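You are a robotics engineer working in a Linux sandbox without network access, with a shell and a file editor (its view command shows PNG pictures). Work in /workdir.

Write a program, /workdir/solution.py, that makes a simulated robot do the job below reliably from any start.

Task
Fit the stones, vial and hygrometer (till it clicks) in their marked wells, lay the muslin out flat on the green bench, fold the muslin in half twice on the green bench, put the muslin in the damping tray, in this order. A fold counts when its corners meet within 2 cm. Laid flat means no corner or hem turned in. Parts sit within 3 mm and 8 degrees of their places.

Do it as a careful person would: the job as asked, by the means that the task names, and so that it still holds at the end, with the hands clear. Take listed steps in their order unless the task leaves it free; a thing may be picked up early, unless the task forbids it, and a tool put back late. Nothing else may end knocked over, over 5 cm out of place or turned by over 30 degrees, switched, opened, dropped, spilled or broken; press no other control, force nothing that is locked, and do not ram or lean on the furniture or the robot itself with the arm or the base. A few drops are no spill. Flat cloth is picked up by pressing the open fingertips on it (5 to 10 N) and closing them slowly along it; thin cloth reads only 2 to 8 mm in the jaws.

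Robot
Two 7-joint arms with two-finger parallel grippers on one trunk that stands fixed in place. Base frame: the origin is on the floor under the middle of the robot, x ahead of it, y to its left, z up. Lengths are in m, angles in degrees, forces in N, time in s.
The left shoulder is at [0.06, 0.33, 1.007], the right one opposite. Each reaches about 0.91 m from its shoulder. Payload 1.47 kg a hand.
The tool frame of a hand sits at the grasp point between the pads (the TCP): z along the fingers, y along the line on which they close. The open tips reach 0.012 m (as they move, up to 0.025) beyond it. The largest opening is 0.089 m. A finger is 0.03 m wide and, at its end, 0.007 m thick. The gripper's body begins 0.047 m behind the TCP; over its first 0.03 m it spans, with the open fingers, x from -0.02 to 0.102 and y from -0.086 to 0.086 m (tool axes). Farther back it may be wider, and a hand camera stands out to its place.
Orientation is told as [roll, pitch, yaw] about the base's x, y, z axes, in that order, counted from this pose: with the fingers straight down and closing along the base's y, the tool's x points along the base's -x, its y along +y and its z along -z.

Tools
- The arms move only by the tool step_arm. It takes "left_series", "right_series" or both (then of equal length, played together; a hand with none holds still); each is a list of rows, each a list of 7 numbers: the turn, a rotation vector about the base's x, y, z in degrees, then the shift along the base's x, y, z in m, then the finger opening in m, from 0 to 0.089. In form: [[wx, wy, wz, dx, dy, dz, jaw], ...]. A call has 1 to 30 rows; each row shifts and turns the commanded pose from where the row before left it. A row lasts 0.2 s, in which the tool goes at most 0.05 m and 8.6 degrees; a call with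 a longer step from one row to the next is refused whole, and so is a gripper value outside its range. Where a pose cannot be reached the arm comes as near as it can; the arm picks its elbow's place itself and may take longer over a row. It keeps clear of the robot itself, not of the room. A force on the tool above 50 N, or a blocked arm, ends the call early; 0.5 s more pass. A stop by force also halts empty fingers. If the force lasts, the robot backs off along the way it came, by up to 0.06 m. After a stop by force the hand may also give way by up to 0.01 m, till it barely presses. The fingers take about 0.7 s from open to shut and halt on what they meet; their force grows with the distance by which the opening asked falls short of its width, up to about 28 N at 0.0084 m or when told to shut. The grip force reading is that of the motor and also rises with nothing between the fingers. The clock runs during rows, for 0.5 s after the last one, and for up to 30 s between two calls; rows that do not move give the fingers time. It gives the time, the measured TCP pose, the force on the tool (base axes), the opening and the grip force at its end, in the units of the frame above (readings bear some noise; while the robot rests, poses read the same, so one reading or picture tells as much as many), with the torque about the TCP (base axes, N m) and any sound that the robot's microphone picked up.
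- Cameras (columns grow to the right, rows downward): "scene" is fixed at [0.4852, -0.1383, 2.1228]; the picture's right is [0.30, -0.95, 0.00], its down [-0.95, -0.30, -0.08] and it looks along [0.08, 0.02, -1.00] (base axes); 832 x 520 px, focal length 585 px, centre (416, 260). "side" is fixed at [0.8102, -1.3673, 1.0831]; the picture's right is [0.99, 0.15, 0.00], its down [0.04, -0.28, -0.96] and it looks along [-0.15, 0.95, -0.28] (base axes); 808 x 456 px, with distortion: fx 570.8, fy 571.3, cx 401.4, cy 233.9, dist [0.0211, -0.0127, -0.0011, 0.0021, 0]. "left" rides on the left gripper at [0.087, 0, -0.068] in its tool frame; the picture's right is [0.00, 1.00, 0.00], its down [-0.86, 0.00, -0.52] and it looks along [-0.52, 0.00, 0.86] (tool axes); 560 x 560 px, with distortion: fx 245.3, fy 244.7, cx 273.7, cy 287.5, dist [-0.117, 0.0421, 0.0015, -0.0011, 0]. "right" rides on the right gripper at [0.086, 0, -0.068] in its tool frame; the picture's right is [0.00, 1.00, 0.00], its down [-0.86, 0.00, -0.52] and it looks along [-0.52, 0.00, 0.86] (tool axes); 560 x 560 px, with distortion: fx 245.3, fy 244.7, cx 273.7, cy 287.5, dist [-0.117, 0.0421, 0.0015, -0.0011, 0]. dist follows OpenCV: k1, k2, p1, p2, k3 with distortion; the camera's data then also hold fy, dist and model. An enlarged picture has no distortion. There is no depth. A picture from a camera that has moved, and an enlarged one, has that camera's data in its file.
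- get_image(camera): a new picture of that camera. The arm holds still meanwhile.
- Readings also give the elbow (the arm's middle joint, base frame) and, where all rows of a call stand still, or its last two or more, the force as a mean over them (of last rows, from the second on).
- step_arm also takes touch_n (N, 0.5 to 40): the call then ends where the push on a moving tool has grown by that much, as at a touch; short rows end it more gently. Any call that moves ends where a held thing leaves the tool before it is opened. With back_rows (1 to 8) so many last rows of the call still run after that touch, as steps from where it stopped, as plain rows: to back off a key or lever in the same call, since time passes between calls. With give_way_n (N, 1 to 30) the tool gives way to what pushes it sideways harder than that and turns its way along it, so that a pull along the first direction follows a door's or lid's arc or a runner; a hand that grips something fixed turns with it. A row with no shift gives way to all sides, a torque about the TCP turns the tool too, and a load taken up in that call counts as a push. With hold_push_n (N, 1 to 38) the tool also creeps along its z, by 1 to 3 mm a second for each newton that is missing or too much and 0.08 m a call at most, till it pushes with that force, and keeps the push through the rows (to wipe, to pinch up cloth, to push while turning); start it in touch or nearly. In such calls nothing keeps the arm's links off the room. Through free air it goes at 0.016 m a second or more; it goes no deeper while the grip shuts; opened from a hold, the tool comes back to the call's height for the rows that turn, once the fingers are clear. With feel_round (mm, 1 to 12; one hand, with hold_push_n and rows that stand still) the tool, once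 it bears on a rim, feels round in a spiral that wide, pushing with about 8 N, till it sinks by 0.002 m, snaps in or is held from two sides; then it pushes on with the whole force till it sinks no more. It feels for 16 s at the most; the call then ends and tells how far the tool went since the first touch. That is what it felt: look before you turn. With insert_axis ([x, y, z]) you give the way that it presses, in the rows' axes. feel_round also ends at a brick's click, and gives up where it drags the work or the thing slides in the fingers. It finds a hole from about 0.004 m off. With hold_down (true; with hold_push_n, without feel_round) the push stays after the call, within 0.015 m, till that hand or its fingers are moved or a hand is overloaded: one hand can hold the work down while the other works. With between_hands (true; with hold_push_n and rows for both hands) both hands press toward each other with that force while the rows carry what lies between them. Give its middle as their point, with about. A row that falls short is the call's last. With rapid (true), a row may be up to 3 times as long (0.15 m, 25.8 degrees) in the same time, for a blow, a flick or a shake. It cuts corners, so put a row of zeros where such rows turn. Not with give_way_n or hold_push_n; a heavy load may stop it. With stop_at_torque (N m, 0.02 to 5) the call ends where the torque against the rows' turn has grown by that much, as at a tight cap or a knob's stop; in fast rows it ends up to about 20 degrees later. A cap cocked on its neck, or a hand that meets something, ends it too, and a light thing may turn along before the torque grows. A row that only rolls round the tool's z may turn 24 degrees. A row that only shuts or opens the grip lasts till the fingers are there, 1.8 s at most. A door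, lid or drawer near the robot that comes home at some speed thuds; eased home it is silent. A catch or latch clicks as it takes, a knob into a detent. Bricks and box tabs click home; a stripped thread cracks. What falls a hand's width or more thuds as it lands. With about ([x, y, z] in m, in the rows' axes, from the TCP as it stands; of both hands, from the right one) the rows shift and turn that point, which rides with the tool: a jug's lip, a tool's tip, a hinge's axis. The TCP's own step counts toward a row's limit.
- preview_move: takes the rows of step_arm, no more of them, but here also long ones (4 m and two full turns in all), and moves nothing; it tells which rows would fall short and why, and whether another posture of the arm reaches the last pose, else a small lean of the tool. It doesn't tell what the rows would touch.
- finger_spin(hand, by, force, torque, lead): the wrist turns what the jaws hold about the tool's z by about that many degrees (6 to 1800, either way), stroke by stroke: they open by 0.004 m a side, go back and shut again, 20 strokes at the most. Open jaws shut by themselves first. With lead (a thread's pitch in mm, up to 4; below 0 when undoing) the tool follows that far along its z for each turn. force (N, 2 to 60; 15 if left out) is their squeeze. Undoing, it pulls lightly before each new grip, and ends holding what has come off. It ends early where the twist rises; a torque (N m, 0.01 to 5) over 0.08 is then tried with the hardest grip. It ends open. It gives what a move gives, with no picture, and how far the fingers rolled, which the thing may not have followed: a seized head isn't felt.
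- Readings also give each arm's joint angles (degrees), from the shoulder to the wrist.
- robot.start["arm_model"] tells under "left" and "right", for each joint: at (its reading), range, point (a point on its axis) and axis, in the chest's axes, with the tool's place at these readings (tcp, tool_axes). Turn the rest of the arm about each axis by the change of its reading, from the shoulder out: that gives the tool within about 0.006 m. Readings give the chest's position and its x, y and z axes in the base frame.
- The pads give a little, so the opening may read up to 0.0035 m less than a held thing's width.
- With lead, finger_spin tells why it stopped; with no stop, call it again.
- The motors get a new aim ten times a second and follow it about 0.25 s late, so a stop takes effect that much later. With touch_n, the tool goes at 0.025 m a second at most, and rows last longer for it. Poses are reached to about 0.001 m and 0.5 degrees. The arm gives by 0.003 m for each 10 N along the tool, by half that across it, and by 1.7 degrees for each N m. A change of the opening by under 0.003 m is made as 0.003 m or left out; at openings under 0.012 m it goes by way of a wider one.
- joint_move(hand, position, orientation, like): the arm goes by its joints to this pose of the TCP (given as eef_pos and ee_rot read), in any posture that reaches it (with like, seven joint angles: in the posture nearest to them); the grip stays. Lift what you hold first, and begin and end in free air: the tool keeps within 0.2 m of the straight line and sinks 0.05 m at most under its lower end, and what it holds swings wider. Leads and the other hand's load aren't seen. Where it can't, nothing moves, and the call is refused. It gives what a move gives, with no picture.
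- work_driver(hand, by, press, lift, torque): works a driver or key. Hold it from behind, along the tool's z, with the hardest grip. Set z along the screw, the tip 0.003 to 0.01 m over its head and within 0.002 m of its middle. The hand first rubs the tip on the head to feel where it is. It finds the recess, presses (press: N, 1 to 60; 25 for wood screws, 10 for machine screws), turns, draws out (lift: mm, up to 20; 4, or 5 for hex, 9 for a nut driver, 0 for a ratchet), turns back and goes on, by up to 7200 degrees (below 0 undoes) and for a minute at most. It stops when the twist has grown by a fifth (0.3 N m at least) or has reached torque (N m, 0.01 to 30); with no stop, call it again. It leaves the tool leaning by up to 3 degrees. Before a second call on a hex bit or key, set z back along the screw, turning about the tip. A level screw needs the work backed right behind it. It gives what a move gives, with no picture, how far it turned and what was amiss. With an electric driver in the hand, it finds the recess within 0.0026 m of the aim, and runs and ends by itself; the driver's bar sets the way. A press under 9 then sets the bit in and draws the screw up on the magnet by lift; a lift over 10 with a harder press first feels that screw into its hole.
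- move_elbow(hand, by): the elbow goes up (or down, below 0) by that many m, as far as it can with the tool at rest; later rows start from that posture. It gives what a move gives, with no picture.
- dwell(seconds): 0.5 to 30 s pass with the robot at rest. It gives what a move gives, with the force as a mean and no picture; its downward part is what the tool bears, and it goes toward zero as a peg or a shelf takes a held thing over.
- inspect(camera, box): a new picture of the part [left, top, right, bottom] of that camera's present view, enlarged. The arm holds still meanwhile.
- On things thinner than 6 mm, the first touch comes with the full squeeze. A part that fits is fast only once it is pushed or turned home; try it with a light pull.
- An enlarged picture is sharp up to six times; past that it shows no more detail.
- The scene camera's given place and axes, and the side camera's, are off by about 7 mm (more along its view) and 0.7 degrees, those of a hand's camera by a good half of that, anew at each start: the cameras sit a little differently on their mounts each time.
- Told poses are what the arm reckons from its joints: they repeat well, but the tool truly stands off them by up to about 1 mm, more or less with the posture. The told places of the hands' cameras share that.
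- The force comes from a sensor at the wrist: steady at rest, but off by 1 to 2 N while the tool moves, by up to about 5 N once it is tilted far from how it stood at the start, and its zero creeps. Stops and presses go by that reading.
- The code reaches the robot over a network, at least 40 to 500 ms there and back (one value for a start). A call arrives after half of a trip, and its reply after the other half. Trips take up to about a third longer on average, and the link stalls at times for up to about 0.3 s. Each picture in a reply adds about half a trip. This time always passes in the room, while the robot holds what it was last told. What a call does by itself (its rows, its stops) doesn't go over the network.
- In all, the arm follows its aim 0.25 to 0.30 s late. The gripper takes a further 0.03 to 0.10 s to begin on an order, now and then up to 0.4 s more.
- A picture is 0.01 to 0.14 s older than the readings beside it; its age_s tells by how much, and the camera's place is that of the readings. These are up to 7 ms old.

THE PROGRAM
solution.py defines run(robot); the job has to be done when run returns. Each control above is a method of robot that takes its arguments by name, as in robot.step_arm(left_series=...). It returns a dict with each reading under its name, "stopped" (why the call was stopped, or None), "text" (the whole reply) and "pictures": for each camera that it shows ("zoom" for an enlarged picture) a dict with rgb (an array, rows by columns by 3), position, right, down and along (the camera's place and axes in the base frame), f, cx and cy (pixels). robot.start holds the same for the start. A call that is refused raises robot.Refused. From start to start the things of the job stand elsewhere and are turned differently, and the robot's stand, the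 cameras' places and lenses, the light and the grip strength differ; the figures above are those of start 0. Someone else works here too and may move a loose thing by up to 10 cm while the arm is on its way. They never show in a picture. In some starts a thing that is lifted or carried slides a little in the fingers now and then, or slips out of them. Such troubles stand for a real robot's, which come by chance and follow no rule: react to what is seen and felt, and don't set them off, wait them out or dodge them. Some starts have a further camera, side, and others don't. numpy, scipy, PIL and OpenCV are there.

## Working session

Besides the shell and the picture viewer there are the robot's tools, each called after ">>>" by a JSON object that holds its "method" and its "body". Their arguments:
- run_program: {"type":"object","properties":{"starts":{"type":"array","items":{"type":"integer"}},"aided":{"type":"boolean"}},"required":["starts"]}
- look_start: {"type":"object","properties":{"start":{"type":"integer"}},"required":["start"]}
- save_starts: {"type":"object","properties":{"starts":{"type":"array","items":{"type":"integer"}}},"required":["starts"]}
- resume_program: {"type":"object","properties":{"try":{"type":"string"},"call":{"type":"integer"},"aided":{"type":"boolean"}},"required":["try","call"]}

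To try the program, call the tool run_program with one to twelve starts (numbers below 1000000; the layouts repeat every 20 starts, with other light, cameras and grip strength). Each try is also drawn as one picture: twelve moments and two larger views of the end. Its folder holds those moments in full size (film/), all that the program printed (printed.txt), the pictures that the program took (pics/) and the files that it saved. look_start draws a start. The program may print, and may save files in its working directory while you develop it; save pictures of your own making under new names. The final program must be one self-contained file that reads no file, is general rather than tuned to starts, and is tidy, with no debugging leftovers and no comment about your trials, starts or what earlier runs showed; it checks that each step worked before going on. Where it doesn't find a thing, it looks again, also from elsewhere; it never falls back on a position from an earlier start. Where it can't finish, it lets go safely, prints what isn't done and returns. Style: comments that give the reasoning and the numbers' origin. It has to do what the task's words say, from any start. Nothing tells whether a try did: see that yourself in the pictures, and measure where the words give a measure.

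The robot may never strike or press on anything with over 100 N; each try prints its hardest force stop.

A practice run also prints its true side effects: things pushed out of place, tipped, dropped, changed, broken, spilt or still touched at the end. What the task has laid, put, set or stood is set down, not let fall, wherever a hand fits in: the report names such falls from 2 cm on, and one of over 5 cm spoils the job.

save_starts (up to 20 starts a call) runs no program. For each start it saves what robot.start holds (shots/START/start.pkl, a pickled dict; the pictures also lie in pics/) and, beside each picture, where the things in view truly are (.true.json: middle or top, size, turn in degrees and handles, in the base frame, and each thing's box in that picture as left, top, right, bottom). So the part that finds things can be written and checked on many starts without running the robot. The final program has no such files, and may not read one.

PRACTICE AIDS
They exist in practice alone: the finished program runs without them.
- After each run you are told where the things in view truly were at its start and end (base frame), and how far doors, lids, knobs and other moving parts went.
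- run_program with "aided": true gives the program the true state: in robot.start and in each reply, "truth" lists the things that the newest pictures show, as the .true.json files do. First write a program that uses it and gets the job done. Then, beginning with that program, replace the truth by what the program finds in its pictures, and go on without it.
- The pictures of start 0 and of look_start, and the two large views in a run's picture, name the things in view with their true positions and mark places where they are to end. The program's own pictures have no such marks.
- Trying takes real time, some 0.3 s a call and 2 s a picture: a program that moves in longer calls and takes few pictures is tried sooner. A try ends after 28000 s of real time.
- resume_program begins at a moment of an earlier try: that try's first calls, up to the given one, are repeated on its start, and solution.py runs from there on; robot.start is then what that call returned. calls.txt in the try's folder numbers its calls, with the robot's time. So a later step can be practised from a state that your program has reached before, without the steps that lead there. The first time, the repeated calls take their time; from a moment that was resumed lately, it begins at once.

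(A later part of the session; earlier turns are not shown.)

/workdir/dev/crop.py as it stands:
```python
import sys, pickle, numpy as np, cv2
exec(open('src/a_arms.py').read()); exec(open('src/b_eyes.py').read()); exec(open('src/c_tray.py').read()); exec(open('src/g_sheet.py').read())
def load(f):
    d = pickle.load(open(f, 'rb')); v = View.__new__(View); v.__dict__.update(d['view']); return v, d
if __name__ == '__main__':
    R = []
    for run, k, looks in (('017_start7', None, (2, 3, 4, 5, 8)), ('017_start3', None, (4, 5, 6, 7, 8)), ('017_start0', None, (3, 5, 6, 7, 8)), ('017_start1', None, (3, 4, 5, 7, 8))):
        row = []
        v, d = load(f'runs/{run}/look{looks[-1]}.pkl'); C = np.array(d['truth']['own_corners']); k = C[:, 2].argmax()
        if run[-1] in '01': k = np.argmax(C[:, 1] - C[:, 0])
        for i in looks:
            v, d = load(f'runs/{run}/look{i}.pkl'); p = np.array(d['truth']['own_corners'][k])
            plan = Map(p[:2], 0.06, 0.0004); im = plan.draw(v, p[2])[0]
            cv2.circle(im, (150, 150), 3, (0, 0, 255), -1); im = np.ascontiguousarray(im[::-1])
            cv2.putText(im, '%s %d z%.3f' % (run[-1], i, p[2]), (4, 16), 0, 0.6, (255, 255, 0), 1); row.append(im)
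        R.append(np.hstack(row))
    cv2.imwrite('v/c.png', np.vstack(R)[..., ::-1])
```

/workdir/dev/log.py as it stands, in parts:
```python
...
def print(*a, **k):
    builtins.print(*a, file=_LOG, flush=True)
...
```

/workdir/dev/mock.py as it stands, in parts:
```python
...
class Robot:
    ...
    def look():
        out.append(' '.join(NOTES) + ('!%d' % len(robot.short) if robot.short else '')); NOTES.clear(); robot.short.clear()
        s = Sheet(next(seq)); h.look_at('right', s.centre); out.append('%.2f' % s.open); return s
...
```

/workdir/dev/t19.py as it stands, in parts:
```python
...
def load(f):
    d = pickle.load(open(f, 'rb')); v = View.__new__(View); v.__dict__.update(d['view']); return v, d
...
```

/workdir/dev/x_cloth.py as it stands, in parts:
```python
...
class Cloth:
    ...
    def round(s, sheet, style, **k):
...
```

```bash
cd /workdir && cat src/i_flatten.py
```

```text
# ---------------------------------------------------------------- laying the muslin out

ROUNDS = 70
ROUNDS = 32  #DEV


def hem_pinch(hand, sheet, corner, way, inward, deeper=0.0):
    """Along the hem that runs from the corner that way, the fingers' edge flush with it and the outer
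    pad 8 mm from the other hem. This pleat can be spread flat again, and tucks no hem under."""
    way = unit(way)
    inward = left_of(way) * np.sign(cross(way, inward))
    along, across = (sheet.outline - corner) @ way, (sheet.outline - corner) @ inward
    hem = np.median(np.r_[0, across[(abs(along - 0.033) < 0.02) & (abs(across) < 0.04)]]) + deeper
    side = np.median(np.r_[0, along[(abs(across - hem - 0.016) < 0.008) & (abs(along) < 0.06)]])
    return Pinch(hand, corner + (side + 0.029) * way + (hem + 0.013) * inward, way, 0.042)


def hem_pinches(sheet, left, right, deeper=0.0):
    return [hem_pinch('left', sheet, left, right - left, sheet.centre - left, deeper),
            hem_pinch('right', sheet, right, left - right, sheet.centre - right, deeper)]


def tip_pinch(hand, sheet, tip, partner):
    """A clean corner is taken by the hem that leads toward the partner, any other tip along its middle."""
    if tip.score > 0.45:
        return hem_pinch(hand, sheet, tip.p, *sorted(tip.hems, key=lambda hem: hem @ (tip.p - partner)))
    return Pinch(hand, tip.p + 0.043 * tip.inward, tip.inward, 0.05)


class Flattener:
    """Hung from two points and dragged onto the bench, the muslin shows its true corners at the
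    trailing end. Once two neighbouring corners are held, it comes down flat."""

    def __init__(self, handler):
        self.handler, self.arms, self.random = handler, handler.arms, np.random.default_rng(0)
        self.remember(np.zeros(2), [])

    def remember(self, ahead, ends, turned_over=False):
        """The way of the last drag, and the tips that were held: their places and how they were trusted."""
        self.ahead, self.ends, self.turned_over = ahead, ends, turned_over
        self.wiped, self.curled = [], None

    def earlier(self, tip):
        return [trust for xy, trust in self.ends if length(xy - tip.p) < 0.09]

    def trust(self, sheet, tip):
        """How likely the tip is a true corner: by its shape, and because it was held as one or hung lowest."""
        lowest = self.ahead.any() and ((tip.p - sheet.outline) @ self.ahead).max() < 0.02 and tip.angle < 130
        return tip.score + (1 - tip.score) * max(0.5 * lowest, 0.6 * max(self.earlier(tip), default=0))

    def drag_out(self, sheet, merit):
        """One hand lifts the muslin clear by the tip of most merit that it reaches, and drags it out
        aslant, into reach of both hands."""
        handler, arms = self.handler, self.arms
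        tips = sorted(sheet.corners, key=merit, reverse=True)
        options = [(tip_pinch(hand, sheet, tip, sheet.centre), tip.score) for hand in HANDS for tip in tips]
        options += [(Pinch(hand, sheet.outline.mean(0), way, 0.04), 0) for hand in HANDS for way in np.eye(2)]
        pinch, trust = next((option for option in options if handler.arrange([option[0]])), (None, 0))
        if pinch is None:
            raise Failed('the muslin is out of reach')
        if not handler.pinch([pinch], sheet):
            return
        hand, held = pinch.hand, arms.cmd[pinch.hand]
        side = 1 if hand == 'left' else -1
        first = np.array([handler.near + 0.09, handler.middle - side * 0.17])
        last = np.array([handler.near + 0.34, handler.middle + side * 0.19])
        yaw = np.clip(held.yaw, azimuth(hand, last) + 60, azimuth(hand, last) + 300)
        top, end = Pose([*first, 1.22], yaw), Pose([*last, LET_GO_Z + 0.003], yaw)
        # Out of the tray it goes straight up, so as not to sweep over the vial.
        lifted = held.but(z=1.15 if pinch.floor == BAY_Z else 0.88)
        self.remember(np.zeros(2), [])
        if handler.carry([{hand: lifted}, {hand: top}], rest=2) and handler.carry([{hand: end}], step=0.035):
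            handler.let_go(smooth=pinch.draw and trust > 0.45)
            handler.expected = (first + last) / 2
            self.remember(unit(last - first), [(last, trust)])
        note('one')  #DEV

    def lay(self, pinches, sheet, trusts, on_hem, turn_over=False):
        """Hangs the muslin from both hands, draws it taut and lays it down."""
        handler, arms = self.handler, self.arms
        if not handler.pinch(pinches, sheet):
            return
        held = {hand: arms.cmd[hand] for hand in HANDS}
        line = held['left'].xy - held['right'].xy
        upper_face_stays = 1 if cross(line, sheet.outline.mean(0) - held['right'].xy) > 0 else -1
        ahead = np.array([-upper_face_stays if turn_over else upper_face_stays, 0.0])
        turn = wrap(90 - heading(line))

        def station(xy, z, span, part=1.0):
            half = toward(heading(line) + part * turn) * span / 2
            return {hand: leaned(hand, Pose([*(xy + side * half), z], held[hand].yaw + part * turn), way=(1, 0))
                    for hand, side in zip(HANDS, (1, -1))}

        taken, here, slack = held['right'].xy + line / 2, np.array([0.5, handler.middle]), length(line) - 0.012
        self.remember(np.zeros(2), [])
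        rising = [station(taken + part * (here - taken), 0.85 + 0.28 * part, slack, part) for part in (0.33, 0.67, 1)]
        if not handler.carry([{hand: held[hand].but(z=0.85) for hand in HANDS}] + rising):
            return
        arms.go(station(here, 1.13, max(slack, min(0.42, handler.room - 0.04))), step=0.005, touch_n=2.5)
        span = length(arms.cmd['left'].xy - arms.cmd['right'].xy) - 0.006
        print('   span', round(span, 3), [arms.width(h) for h in HANDS])  #DEV
        # Held by a hem, the muslin hangs by its other side; the pleats take 0.1 m of the held one.
        touch = BENCH_Z - 0.004 + SIDES[int(span + 0.1 < SIDES.mean())] - 0.03 * turn_over
        # The lower hem meets the bench on a shallow slope, so that it trails and no corner buckles
        # under. The way is 0.43 m long, so that its end drags the whole cloth straight.
        start = np.array([0.30 if ahead[0] > 0 else max(handler.near + 0.04, 0.33) + 0.43, handler.middle])
        way = [(0, touch + 0.012), (0.13, touch - 0.018), (0.37, 0.80), (0.42, 0.778), (0.43, LET_GO_Z + 0.012 * turn_over)]
        if (handler.carry([station(start, 1.13, span)], rest=2)
                and handler.carry([station(start + x * ahead, z, span) for x, z in way], step=0.03)):
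            ends = [(arms.cmd[hand].xy + [0, side * 0.04], trust) for hand, side, trust in zip(HANDS, (1, -1), trusts)]
            strokes = {hand: 0.01 * ahead + [0, side * 0.015] for hand, side in zip(HANDS, (1, -1))}
            handler.let_go(smooth=on_hem and not turn_over, then=strokes if on_hem and not turn_over else None)
            handler.expected = start + 0.25 * ahead
            self.remember(ahead, ends, turn_over)
        note('flip' if turn_over else 'quart' if on_hem and abs(turn) > 60 else 'hem' if on_hem else 'rough', '>' if ahead[0] > 0 else '<')  #DEV

    def lay_by_tips(self, sheet):
        """Lays the muslin by the two tips most likely to be neighbouring corners, if the hands reach any."""
        options = []
        for a, b in itertools.permutations(sheet.corners, 2):
            distance, way = length(b.p - a.p), unit(b.p - a.p)
            if distance < 0.2 or way[1] > 0.25:
                continue
            inward = left_of(way) * np.sign(cross(way, sheet.centre - a.p))
            on_hem = (sheet.open > 0.55 and 0.27 < distance < 0.37
                      and min(a.inward @ unit(inward + way), b.inward @ unit(inward - way)) > 0.88)
            trusts = [self.trust(sheet, a), self.trust(sheet, b)]
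            # Tips farther apart than a side is long are the ends of a diagonal, and would give a triangle.
            # The same two tips as before would give the same shape.
            score = (sum(trusts) + 2 * np.prod(trusts) * np.exp(-((distance - 0.33) / 0.04) ** 2) + 0.4 * on_hem
                     - (distance > 0.365) - bool(self.earlier(a) and self.earlier(b))
                     + min(distance, 0.3) - 0.2 * way[1] + self.random.normal(0, 0.05))
            pinches = (hem_pinches(sheet, a.p, b.p) if on_hem
                       else [tip_pinch('left', sheet, a, b.p), tip_pinch('right', sheet, b, a.p)])
            options.append((score, pinches, trusts, on_hem))
        for _, pinches, trusts, on_hem in sorted(options, key=lambda option: -option[0]):
            if self.handler.arrange(pinches):
                print('   trusts', np.round(trusts, 2))  #DEV
                self.lay(pinches, sheet, trusts, on_hem)
                return True
        return False

    def trailing_first(self, sheet):
        """The indices of the frame's corners, in the order of the last drag."""
        return np.argsort(sheet.frame @ (self.ahead if self.ahead.any() else [1, 0]))

    def lay_by_hem(self, sheet, mends):
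        """Lays the nearly flat muslin anew. What is turned in at the hem that hangs lowest falls half
        open, and comes down flat if it was on top. If it was underneath, the muslin has to be turned
        over; that leaves the held hem folded back, so the other one is held next."""
        order = self.trailing_first(sheet)
        trailing, leading, beside = order[:2], order[2:], np.argsort(sheet.frame[:, 1])[:2]
        near, right, far, left = middles_of(sheet)
        depth, width = length(far - near), length(left - right)
        short = depth + width < SIDES.sum() - 0.012
        plans = [(trailing, False), (leading, False)]
        if not self.turned_over:
            if sheet.turned_in[trailing].any() or short and not sheet.turned_in.any() and mends % 2:
                plans.insert(0, (leading, True))
            # A side hem hangs lowest only after a quarter turn.
            if short and width < min(depth + 0.015, 0.345) and mends - self.quartered > 2:
                plans.insert(0, (beside, False))
        for ends, turn_over in plans:
            corners = sorted(sheet.frame[ends], key=lambda p: -p[0] if ends is beside else -p[1])
            pinches = hem_pinches(sheet, *corners, deeper=0.03 * turn_over)
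            if self.handler.arrange(pinches):
                self.quartered = mends if ends is beside else self.quartered
                self.lay(pinches, sheet, [1, 1], True, turn_over)
                return True
            print('   NOHEM', ends is beside, turn_over)  #DEV
        return False

    def stroke(self, sheet, start, inward, moves):
        """Sets the inner fingertip down at `start` and presses through the moves: how far that finger
        has come outward, the opening, and the tilt in degrees. Tilted below 0 the hand bears on the
        inner fingertip alone, above 0 on the outer one. Returns the hand, if it has done so."""
        handler, arms = self.handler, self.arms
        _, first_jaw, first_tilt = moves[0]
        for hand in HANDS if start[1] > handler.middle - 0.05 else HANDS[::-1]:
            pinch = Pinch(hand, start - first_jaw / 2 * inward, inward, first_jaw, lean=first_tilt * inward)
            if handler.arrange([pinch]):
                if not handler.land([pinch], sheet, half=0.08):
                    return None
                pose = arms.cmd[hand]
                arms.play({hand: [pose] + [pose.but(jaw=jaw, xy=pose.xy - (slid + (jaw - first_jaw) / 2) * inward,
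                                                    lean=pose.lean + (tilt - first_tilt) * inward)
                                           for slid, jaw, tilt in moves]}, hold_push_n=8)
                arms.go({hand: handler.risen(hand, 0.86)}, step=0.025)
                return hand
        return None

    def wipe(self, sheet, index, press=False):
        """One fingertip holds the cloth down while the other skims outward over a corner and opens
        what is folded onto it. To press, the hand rocks onto the outer fingertip every 8 mm, which
        drives out the ripples."""
        corner = sheet.frame[index]
        hems = np.array([unit(sheet.frame[k] - corner) for k in (index - 1, index - 3)])
        tip = sheet.outline[np.argmin(length(sheet.outline - corner))]
        inward = unit(hems.sum(0) if press else np.maximum(hems @ (tip - corner), 0.001) @ hems)
        self.wiped.append((corner, sheet.gaps[index]))
        moves = [(0, jaw, tilt) for jaw in (0, *np.linspace(0.012, 0.08, 10))
                 for tilt in ((-1, 2, 2, -1, -1) if press and 0.04 < jaw < 0.07 else (-1,))]
        note('P' if press else 'w', '%s%s' % ('nf'[int(corner[0] > sheet.centre[0])], 'rl'[int(corner[1] > sheet.centre[1])]))  #DEV
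        return self.stroke(sheet, corner + 0.012 * hems.sum(0) + 0.058 * inward, inward, moves)

    def curls_up(self, hand, corner, inward):
        """Whether the corner's tip stands over 5 mm high, by two close pictures from 0.09 m apart, or
        leans back so that its last 8 mm cover twice the area of a right angle's."""
        arms, plan, seen = self.arms, Map(corner, 0.06, 0.0005), []
        pose = arms.cmd[hand].but(xy=corner + 0.03 * inward, z=0.86, lean=(0, 0), jaw=OPEN)
        for aside in (0, 0.09):
            arms.go({hand: leaned(hand, pose.but(xy=pose.xy + aside * toward(pose.yaw)))})
            view = self.handler.eyes.zoom(hand, at_height(corner, CLOTH_Z), 0.07)
            cloth = plan.places[cloth_mask(self.handler.place, plan, view)[0]]
            if not len(cloth):
                return False
            depth = cloth @ inward - np.min(cloth @ inward)
            tip = cloth[depth < 0.001].mean(0)
            seen.append((tip, (view.at[:2] - tip) / (view.at[2] - CLOTH_Z), np.sum(depth < 0.008) * (plan.cell / 0.008) ** 2))
        (first, slope, blunt), (second, slope_2, blunt_2) = seen
        height = (second - first) @ (slope - slope_2) / length(slope - slope_2) ** 2
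        print('   tip h%.0f blunt %.2f %.2f' % (height * 1e3, blunt, blunt_2), true_tip(self.handler, corner, second + height * slope_2))  #DEV
        return height > 0.005 or max(blunt, blunt_2) > 2

    def iron(self, sheet, index):
        """Presses the ripples out toward the corner. Returns whether it curls up afterwards."""
        hand, corner = self.wipe(sheet, index, press=True), sheet.frame[index]
        return bool(hand) and self.curls_up(hand, corner, unit(sheet.centre - corner))

    def bend_back(self, sheet, index):
        """A crease that curls a corner up yields only if it is bent the other way. So the outer
        fingertip smooths the corner down and holds its last 5 mm, while the inner one comes to
        24 mm from it, pushes up a pleat between them and draws it flat again."""
        corner, wide, span = sheet.frame[index], 0.052, 0.024
        inward = unit(sheet.centre - corner)
        held = [(wide, 2), (wide, 5), (wide, 8), *((jaw, 8) for jaw in np.linspace(wide, span, 4)), (span, 4), (span, 0)]
        held += [(jaw, 0) for jaw in (span, (span + 0.012) / 2, 0.012, 0, 0, 0.014, (span + 0.014) / 2, span)]
        moves = [(0, jaw, -2) for jaw in np.linspace(0.024, wide, 5)] + [(wide - jaw, jaw, tilt) for jaw, tilt in held]
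        note('T')  #DEV
        self.stroke(sheet, corner + (wide + 0.005) * inward, inward, moves)

    def straighten(self, sheet, corner):
        """Bends a curled corner back and irons it, up to three times."""
        for _ in range(3):
            self.bend_back(sheet, sheet.nearest(corner))
            sheet = self.handler.look()
            if not self.iron(sheet, sheet.nearest(corner)):
                return
            sheet = self.handler.look()

    def touch_up(self, sheet):
        """Wipes over the worst corner that looks drawn in, as long as that helps."""
        for index in np.argsort(-sheet.gaps - sheet.turned_in):
            corner, gap = sheet.frame[index], sheet.gaps[index]
            in_vain = any(length(p - corner) < 0.1 and before < gap + 0.003 for p, before in self.wiped)
            if (gap > 0.008 or sheet.turned_in[index]) and not in_vain and self.wipe(sheet, index):
                return True
        return False

    def unfold(self, tail):
        """A folded muslin opens only if it is lifted by a true corner; these lie toward `tail`."""
        sheet = self.handler.look()
        self.remember(np.zeros(2), [])
        if sheet.open < 0.6:
            self.drag_out(sheet, lambda tip: tip.p @ tail)

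    def run(self, rounds):
        """Works till the muslin lies flat, and returns it as seen then."""
        best, stalls, mends, self.quartered = 0.0, 0, 0, -2
        for _ in rounds:
            sheet = self.handler.look()
            if self.curled is None and sheet.rippled:
                self.wiped = []
                self.curled = [corner for index, corner in enumerate(sheet.frame) if self.iron(sheet, index)]
                continue
            if self.curled and sheet.shortfall < 0.018 and sheet.dent < 0.012:
                self.straighten(sheet, self.curled.pop())
                continue
            if self.curled is not None and sheet.flat:
                return sheet
            nearly = sheet.open > 0.92 and max(sheet.gaps.max(), sheet.shortfall) < 0.038 and sheet.dent < 0.016
            if nearly and self.touch_up(sheet):
                continue
            hem_trails = self.turned_over and sheet.open > 0.55
            if hem_trails and not self.wiped:
                # What lay underneath is on top now, and is wiped open before the fingers clamp it.
                for index in self.trailing_first(sheet)[:2]:
                    self.wipe(sheet, index)
                continue
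            if (sheet.open > 0.8 or hem_trails) and self.lay_by_hem(sheet, mends):
                best, stalls, mends = 0.0, 0, mends + 1
                continue
            stalls = 0 if sheet.open > best + 0.04 else stalls + 1
            best = max(best, sheet.open)
            if stalls >= 3 or not self.lay_by_tips(sheet):
                # Where laying gains nothing, one hand shakes the folds up anew.
                self.drag_out(sheet, lambda tip: self.trust(sheet, tip) + self.random.normal(0, 0.15))
                best, stalls = 0.0, 0
        raise Failed('the muslin would not lie flat')
```

View /workdir/v/m.png

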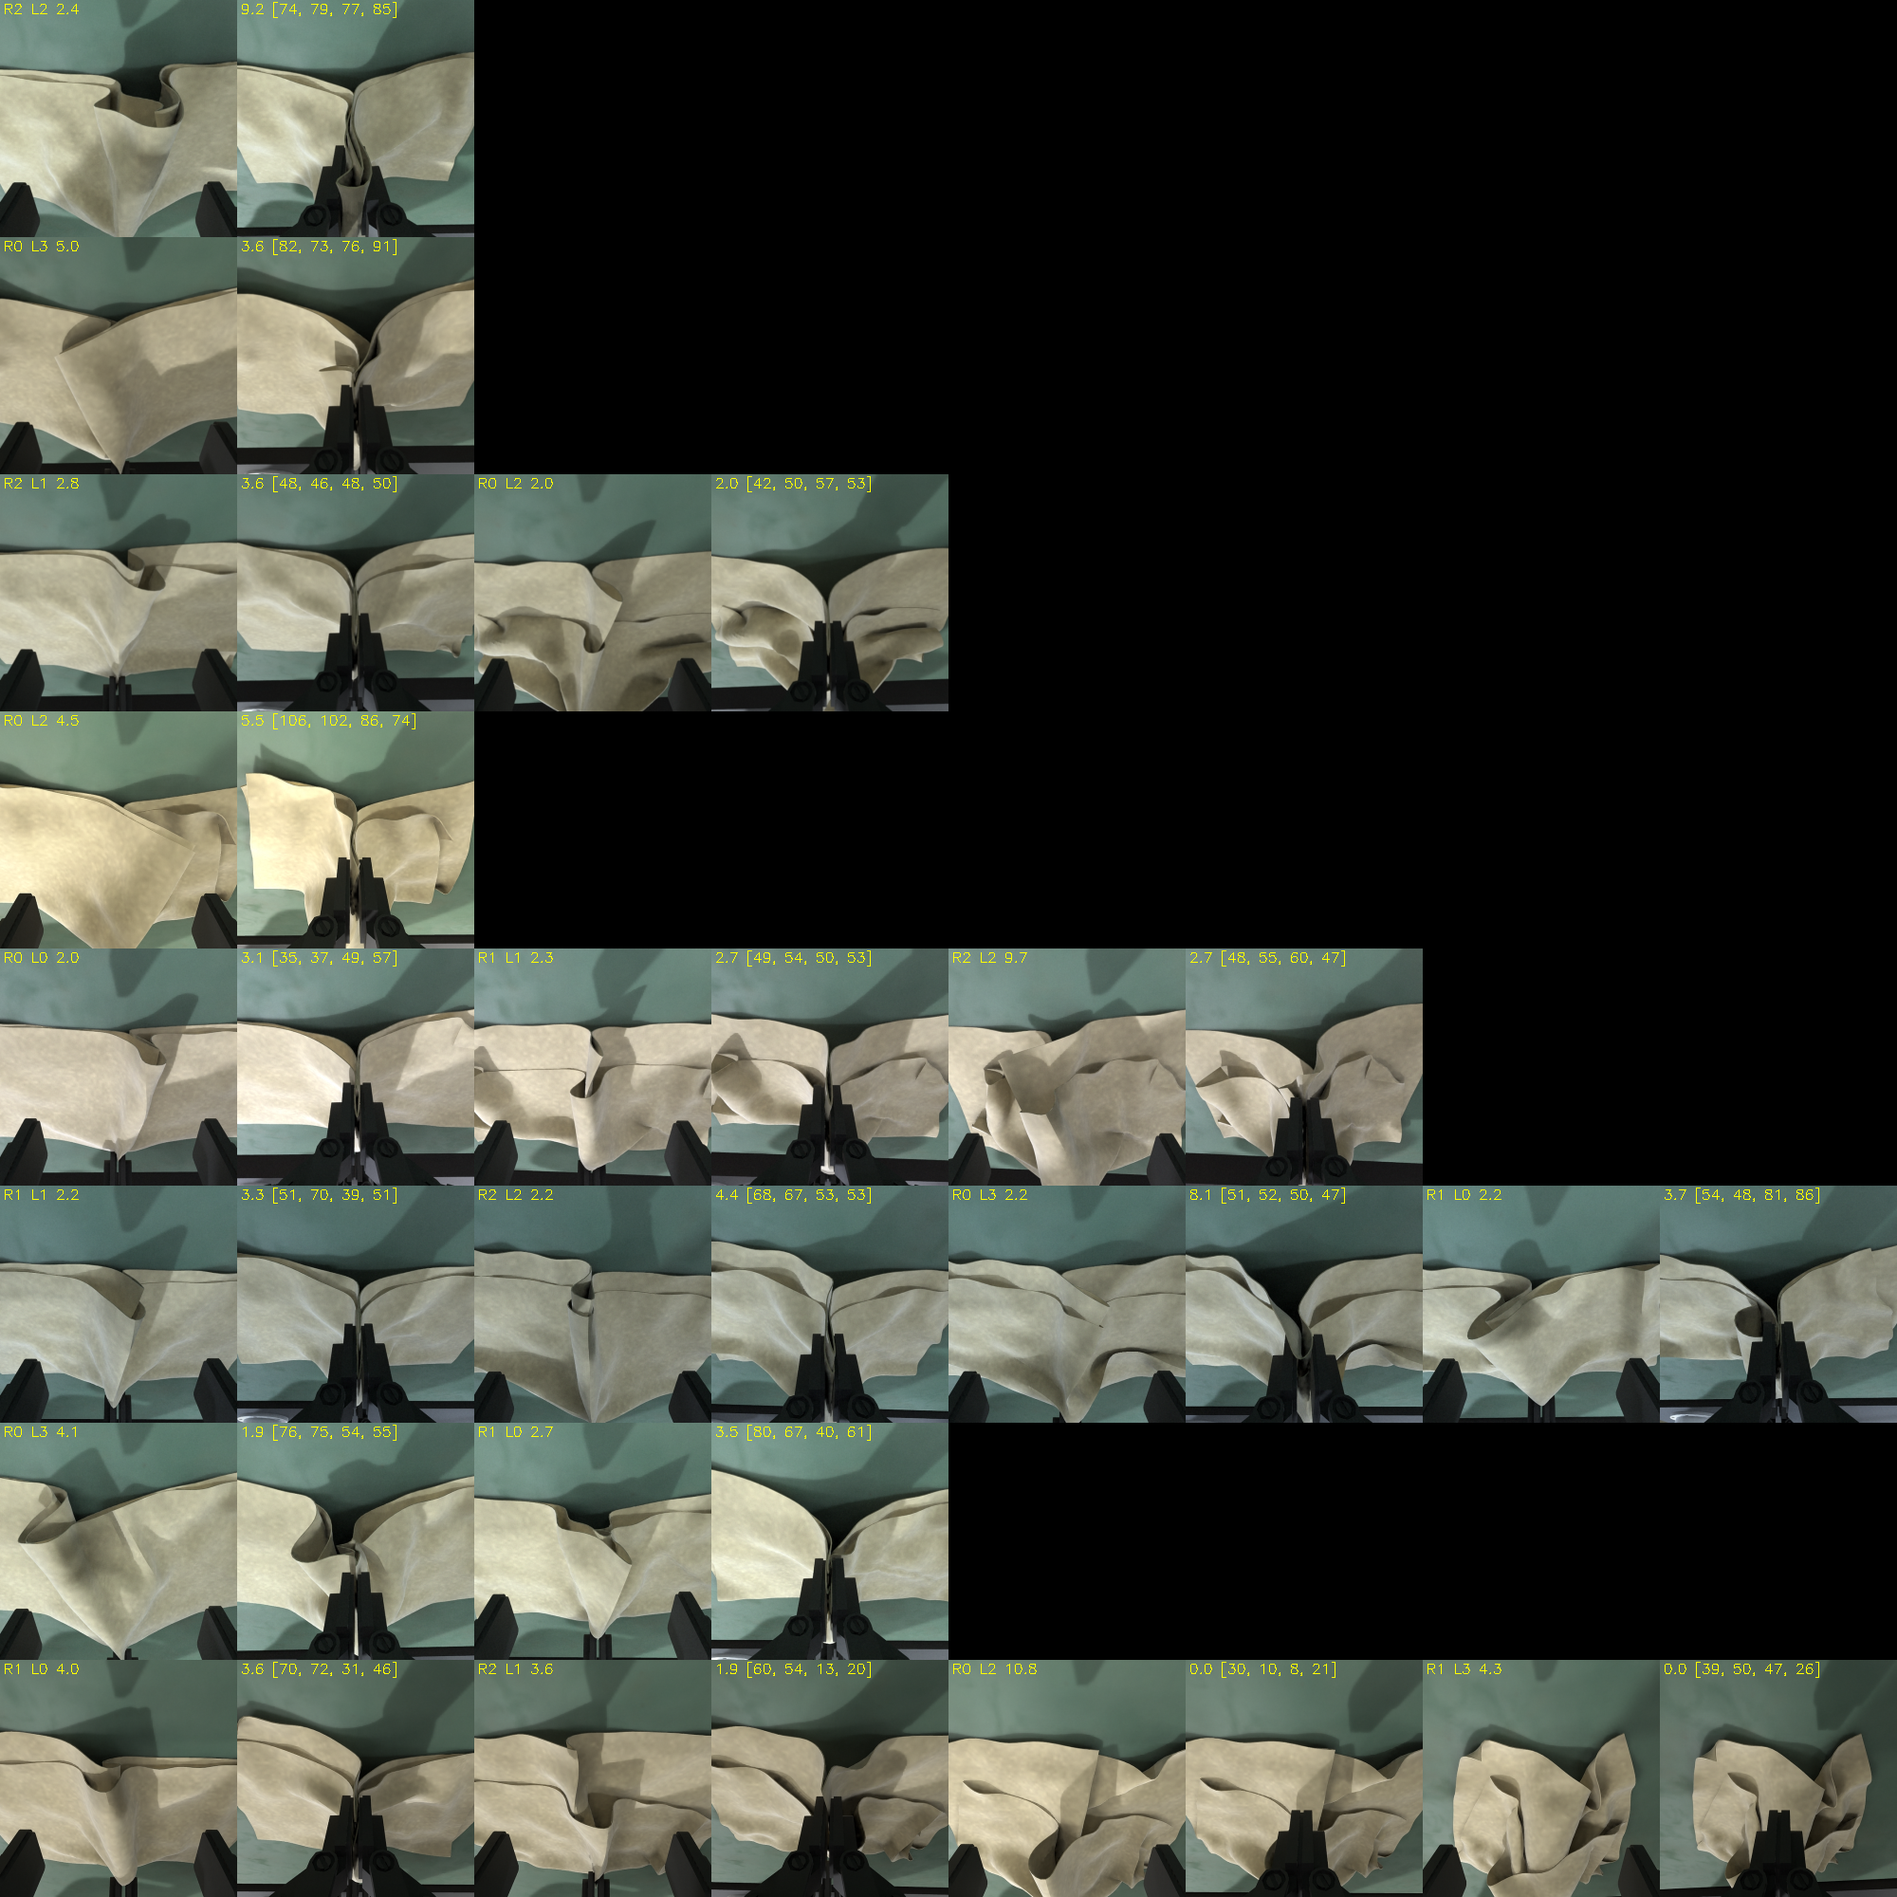

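```bash
cd /workdir && cat dev/pk.py dev/report.py dev/log.py build.sh; ls runs | sed 's/_.*//' | uniq | tail -12 | tr '\n' ' '
```

```text
exec(open('dev/crop.py').read().split("if __name__")[0])
# pk.py run/start:look,look ... : packets, enlarged, with true corners numbered
T=[]
for a in sys.argv[1:]:
    run,looks=a.split(':')
    for i in looks.split(','):
        v,d=load(f'runs/{run.replace("/","_start")}/look{i}.pkl'); s=Sheet(d['outline'])
        half=0.125 if s.open<0.35 else 0.2
        plan=Map(s.centre,half,half/240); z=CLOTH_Z+0.008*('tray' in d['tag']); im=plan.draw(v,z)[0]
        im=np.clip((im.astype(float)-60)*1.5,0,255).astype(np.uint8)
        C=np.array(d['truth'].get('own_corners',[[0,0,0]]))
        for k,q in enumerate(C): cv2.circle(im,tuple(map(int,plan.cells(v.cast(q,z)))),3,[(0,0,255),(255,0,0),(255,0,255),(0,0,0)][k],-1)
        im=np.ascontiguousarray(im[::-1]); cv2.putText(im,'%s:%s %s'%(run[4:],i,d['tag']),(4,16),0,0.55,(255,255,0),1); T.append(cv2.resize(im,(480,480)))
        print(a,i,((C-[*C[:,:2].mean(0),0.73])*1e3).round().astype(int).tolist())
T+=[T[0]*0]*(-len(T)%4)
cv2.imwrite('v/m.png',np.vstack([np.hstack(T[i:i+4]) for i in range(0,len(T),4)])[...,::-1])

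PLANS, NOTES = [], []
def note(*a):
    NOTES.append(''.join(a))
def report(handler, v, sheet, z=None):
    T = [t for t in handler.eyes.truth or [] if t['name'] == 'muslin']; t = T[0] if T else {}
    tag = ' '.join(NOTES); NOTES.clear(); z = z or CLOTH_Z
    plan = Map(sheet.centre, 0.24, 0.001); im = plan.draw(v, z)[0]
    C = np.array(t.get('own_corners', np.zeros((0, 3))))
    for p in C: cv2.circle(im, tuple(map(int, plan.cells(v.cast(p, z)))), 3, (0, 0, 255), -1)
    im = np.ascontiguousarray(im[::-1])
    for c in sheet.corners:
        if c.score > 0.1:
            u = plan.cells(c.p).astype(int); cv2.putText(im, '%.1f' % c.score, (int(u[0]) - 12, int(480 - u[1]) - 6), 0, 0.6, (255, 0, 0), 2)
    cv2.putText(im, '%s a%.2f' % (tag, sheet.open), (5, 26), 0, 0.9, (255, 255, 0), 2)
    PLANS.append(cv2.resize(im, (375, 375), interpolation=cv2.INTER_AREA))
    S = PLANS + [PLANS[0] * 0] * (-len(PLANS) % 4)
    cv2.imwrite('plans.png', np.vstack([np.hstack(S[i:i + 4]) for i in range(0, len(S), 4)])[..., ::-1])
    mm = lambda a: (np.asarray(a) * 1e3).round().astype(int).tolist()
    order = np.argsort((np.arctan2(*(sheet.frame - sheet.centre).T[::-1]) + np.pi))
    pairs = mm(sorted(length(a - b) for a, b in itertools.combinations(C, 2))) if len(C) else ''
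    print('LOOK', len(PLANS), tag, 't%.0f' % handler.arms.reply['time'], 'a%.2f' % sheet.open, t.get('lies_open'), 'size', mm(sheet.size.ravel()), 'gaps', mm(sheet.gaps[order]), 'skew', np.round(sheet.skews[order]).astype(int).tolist(), 'dent', mm(sheet.dent), 'z', mm(C[:, 2].max() - 0.73) if len(C) else '', 'true', pairs)
    pic = dict(v.picture); pic.pop('rgb')
    keep('look%d' % len(PLANS), dict(view=v.__dict__ | dict(tool=v.tool.__dict__, picture=pic), truth=t, outline=sheet.outline, tag=tag))

LAYOUTS = np.array([[0.473, -0.455], [0.417, -0.452], [0.374, -0.443], [0.383, -0.423], [0.398, -0.531], [0.411, -0.387], [0.469, -0.233], [0.39, -0.42], [0.374, -0.465], [0.467, -0.307], [0.421, -0.522], [0.342, -0.477], [0.431, -0.475], [0.435, -0.273], [0.369, -0.479], [0.499, -0.283], [0.413, -0.336], [0.5, -0.389], [0.449, -0.397], [0.474, -0.303]])
def layout(place): return int(np.argmin(length(LAYOUTS - place.tray.centre)))

def true_tip(handler, corner, seen):
    T = [t for t in handler.eyes.truth or [] if t['name'] == 'muslin' and 'own_corners' in t]
    if not T: return ''
    C = np.array(T[0]['own_corners']); q = C[np.argmin(length(C[:, :2] - corner))]
    return 'true z%.0f in%.0f err %s' % (1e3 * (q[2] - 0.73), 1e3 * (q[:2] - corner) @ unit(C[:, :2].mean(0) - corner), (1e3 * (seen - q[:2])).round())
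import pickle, builtins
_LOG = open('log.txt', 'w')
def print(*a, **k):
    builtins.print(*a, file=_LOG, flush=True)
def keep(name, obj):
    pickle.dump(obj, open(name + '.pkl', 'wb'))
#!/bin/sh
cat dev/log.py src/[a-k]_*.py dev/report.py > solution.py; python -m py_compile solution.py
036 037 038 039 040 041 042 043 044 045 046 047 
```

```bash
cd /workdir && grep -a "LOOK.*\(fold2\|tray\)" runs/04[3-6]*/log.txt | cut -c1-220
```

```text
runs/044_start329/log.txt:LOOK 5 fold2 t729 a0.27 0.26 size [171, 171, 181, 183] gaps [3, 4, 2, 2] skew [0, 0, 3, 3] dent 1 z 16 true [2, 13, 14, 15, 16, 19]
runs/046_start340/log.txt:LOOK 39 fold2 t1290 a0.49 0.48 size [169, 166, 355, 328] gaps [0, 12, 7, 1] skew [1, 4, 9, 4] dent 7 z 18 true [3, 22, 338, 339, 353, 355]
runs/046_start342/log.txt:LOOK 9 fold2 t589 a0.27 0.26 size [170, 179, 184, 179] gaps [2, 7, 8, 3] skew [1, 23, 19, 0] dent 1 z 4 true [11, 11, 13, 13, 18, 24]
runs/046_start342/log.txt:LOOK 10 tray t634 a0.25 0.26 size [161, 179, 170, 177] gaps [3, 6, 10, 0] skew [6, 11, 24, 25] dent 2 z 12 true [6, 10, 10, 14, 15, 19]
runs/046_start344/log.txt:LOOK 13 fold2 t833 a0.52 0.49 size [169, 169, 353, 359] gaps [1, 1, 3, 0] skew [3, 0, 0, 3] dent 1 z 5 true [3, 5, 351, 352, 354, 355]
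runs/046_start344/log.txt:LOOK 23 fold2 t1214 a0.46 0.44 size [169, 169, 311, 325] gaps [4, 0, 0, 4] skew [2, 1, 2, 0] dent 3 z 5 true [5, 17, 292, 295, 308, 311]
runs/046_start345/log.txt:LOOK 8 fold2 t597 a0.46 0.45 size [178, 180, 317, 292] gaps [11, 0, 4, 14] skew [1, 7, 31, 8] dent 7 z 4 true [1, 25, 265, 266, 288, 289]
runs/046_start346/log.txt:LOOK 27 fold2 t1149 a0.26 0.26 size [169, 174, 180, 183] gaps [2, 4, 8, 2] skew [2, 5, 10, 4] dent 1 z 2 true [5, 8, 10, 12, 12, 17]
runs/046_start346/log.txt:LOOK 28 tray t1192 a0.24 0.26 size [160, 169, 168, 181] gaps [6, 4, 2, 9] skew [12, 5, 3, 10] dent 2 z 18 true [5, 5, 6, 6, 8, 11]
runs/046_start347/log.txt:LOOK 20 fold2 t873 a0.49 0.49 size [178, 175, 345, 315] gaps [4, 11, 8, 1] skew [22, 6, 1, 1] dent 7 z 1 true [4, 8, 331, 335, 337, 341]
runs/046_start348/log.txt:LOOK 8 fold2 t546 a0.27 0.26 size [172, 172, 179, 183] gaps [2, 2, 4, 1] skew [2, 0, 8, 2] dent 1 z 6 true [2, 8, 8, 13, 17, 17]
runs/046_start348/log.txt:LOOK 9 tray t588 a0.25 0.26 size [162, 174, 169, 177] gaps [8, 3, 5, 5] skew [12, 2, 2, 2] dent 2 z 13 true [2, 5, 8, 9, 10, 11]
runs/046_start349/log.txt:LOOK 10 fold2 t735 a0.27 0.26 size [170, 172, 181, 183] gaps [2, 2, 4, 1] skew [0, 4, 4, 4] dent 1 z 10 true [8, 11, 11, 14, 15, 18]
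runs/046_start349/log.txt:LOOK 11 tray t779 a0.25 0.26 size [159, 169, 171, 183] gaps [4, 3, 4, 3] skew [1, 10, 1, 0] dent 1 z 17 true [7, 9, 10, 11, 13, 15]
runs/046_start350/log.txt:LOOK 18 fold2 t808 a0.26 0.26 size [169, 169, 180, 181] gaps [2, 3, 4, 3] skew [1, 0, 2, 4] dent 2 z 7 true [5, 11, 12, 13, 13, 22]
runs/046_start350/log.txt:LOOK 19 tray t846 a0.25 0.26 size [161, 168, 168, 183] gaps [6, 3, 4, 4] skew [12, 0, 1, 7] dent 2 z 16 true [5, 7, 10, 10, 10, 17]
```

```bash
cd /workdir && cat > dev/pks.py <<'E'
import glob,pickle,sys,numpy as np,itertools,re
for f in sorted(glob.glob('runs/%s/look*.pkl'%sys.argv[1]), key=lambda s:(s.split('/')[1], int(re.findall(r'look(\d+)',s)[0]))):
    try: d=pickle.load(open(f,'rb'))
    except Exception as e: continue
    t=d['truth']
    if 'own_corners' not in t: continue
    C=np.array(t['own_corners']); sp=max(np.linalg.norm(a-b) for a,b in itertools.combinations(C,2))
    o=d['outline']
    if t.get('lies_open',1)<0.3 and sp<0.04 and 'tray' not in d['tag']:
        far=np.array([o[:,0].max(),o[:,1].max()])
        C=C[np.argsort(C[:,2])]
        print(f[5:-4].ljust(24),d['tag'][:12].ljust(12),'spread %2.0f'%(sp*1e3),'x',((C[:,0]-far[0])*1e3).round().astype(int),'y',((C[:,1]-far[1])*1e3).round().astype(int),'z',((C[:,2]-0.73)*1e3).round().astype(int), np.argsort(np.array(t['own_corners'])[:,2]))
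E
python dev/pks.py '0[34]*' | tail -50
```

```text
030_start300/look1                    spread 14 x [-22 -23 -35 -23] y [-6  0  0 -4] z [1 1 1 2] [1 2 3 0]
031_start300/look1                    spread 14 x [-21 -22 -34 -22] y [-6  0  0 -4] z [1 1 1 2] [1 2 3 0]
032_start300/look1                    spread 14 x [-23 -24 -36 -24] y [-7 -1 -1 -5] z [1 1 1 2] [1 2 3 0]
033_start300/look1                    spread 14 x [-21 -22 -34 -22] y [-6  0  0 -4] z [1 1 1 2] [1 2 3 0]
034_start300/look1                    spread 14 x [-21 -22 -34 -22] y [-6  0  0 -4] z [1 1 1 2] [1 2 3 0]
034_start300/look2                    spread 18 x [-24 -26 -38 -27] y [-12   0   0 -12] z [1 1 1 3] [1 2 3 0]
035_start300/look1                    spread 14 x [-21 -22 -34 -22] y [-5  1  1 -3] z [1 1 1 2] [1 2 3 0]
036_start312/look9       fold2        spread 21 x [-25 -35 -24 -41] y [ -6  -6 -14  -1] z [1 1 1 3] [0 2 3 1]
036_start313/look13      fold2        spread 22 x [-36 -35 -24 -40] y [ -8  -5 -14  -2] z [ 1  1  2 10] [1 3 2 0]
036_start314/look10      fold2        spread 17 x [-35 -19 -22 -23] y [-2 -6 -7 -2] z [1 2 4 4] [0 3 1 2]
036_start315/look6       fold2        spread 21 x [-41 -26 -23 -34] y [ -1  -8 -11 -12] z [1 1 1 1] [0 1 2 3]
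036_start315/look8                    spread 25 x [-71 -68 -73 -87] y [ 0 -2 -2 -2] z [ 8  8  8 24] [1 2 3 0]
036_start316/look16      fold2        spread 21 x [-18 -22 -32 -38] y [-1 -4  0 -4] z [1 1 1 6] [0 1 2 3]
036_start319/look13      fold2        spread 17 x [-37 -23 -22 -26] y [ 0 -1 -6 -2] z [ 1  3  5 11] [3 0 1 2]
036_start319/look15                   spread 14 x [-78 -66 -64 -72] y [-4 -3 -4 -3] z [25 26 26 29] [3 0 1 2]
036_start319/look29                   spread 23 x [-70 -61 -83 -64] y [-21  -4  -3  -5] z [11 13 18 26] [3 0 1 2]
036_start320/look8       fold2        spread 15 x [-35 -22 -20 -24] y [-5 -7 -4 -3] z [1 2 3 4] [3 2 1 0]
036_start322/look9       fold2        spread 29 x [-16 -33 -11 -34] y [ -5  -3 -19  -1] z [1 1 1 4] [0 2 3 1]
038_start300/look2       fold2        spread 12 x [-22 -10 -11 -12] y [ 0 -1 -5 -3] z [1 1 2 2] [3 2 1 0]
039_start325/look19      fold2        spread 17 x [-37 -22 -21 -30] y [ 2 -3 -5 -3] z [ 1  1  1 12] [0 2 3 1]
039_start327/look8       fold2        spread 19 x [-37 -19 -18 -27] y [ 1 -5 -1 -2] z [1 1 2 4] [0 3 2 1]
039_start330/look26      fold2        spread 33 x [-24 -49 -22 -17] y [ -1 -15  -3  -9] z [1 1 4 4] [0 1 2 3]
039_start330/look27                   spread 32 x [-140 -147 -128 -135] y [  0 -26  -1  -3] z [1 1 4 5] [0 1 3 2]
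039_start334/look11      fold2        spread 27 x [-12 -26 -10 -20] y [-15  -1  -6 -14] z [ 1  1  5 24] [3 2 0 1]
039_start335/look11      fold2        spread 12 x [-18 -18 -25 -20] y [ -3  -8 -10   1] z [1 1 1 2] [1 2 3 0]
044_start329/look5       fold2        spread 19 x [-31 -16 -15 -20] y [ -7 -10  -8  -8] z [ 1  3  4 16] [3 2 1 0]
046_start342/look9       fold2        spread 24 x [-39 -28 -29 -17] y [  0 -14  -3  -8] z [1 2 3 4] [2 1 3 0]
046_start344/look24                   spread 40 x [  2  -3  -1 -34] y [-17  -7 -13  -2] z [1 1 6 8] [1 2 0 3]
046_start344/look25                   spread 40 x [  2  -3  -1 -34] y [-16  -6 -12  -1] z [1 1 6 8] [1 2 0 3]
046_start346/look27      fold2        spread 17 x [-11 -15 -27 -16] y [-8  1 -2 -7] z [1 1 1 2] [1 2 3 0]
046_start348/look8       fold2        spread 17 x [-32 -16 -17 -20] y [ 0 -6 -8 -2] z [1 1 2 6] [1 2 3 0]
046_start349/look10      fold2        spread 18 x [-34 -21 -20 -30] y [  1 -11  -3  -3] z [ 1  3  5 10] [2 3 0 1]
046_start350/look18      fold2        spread 22 x [-17 -38 -27 -29] y [-3 -9 -5 -2] z [1 1 4 7] [0 1 3 2]
```

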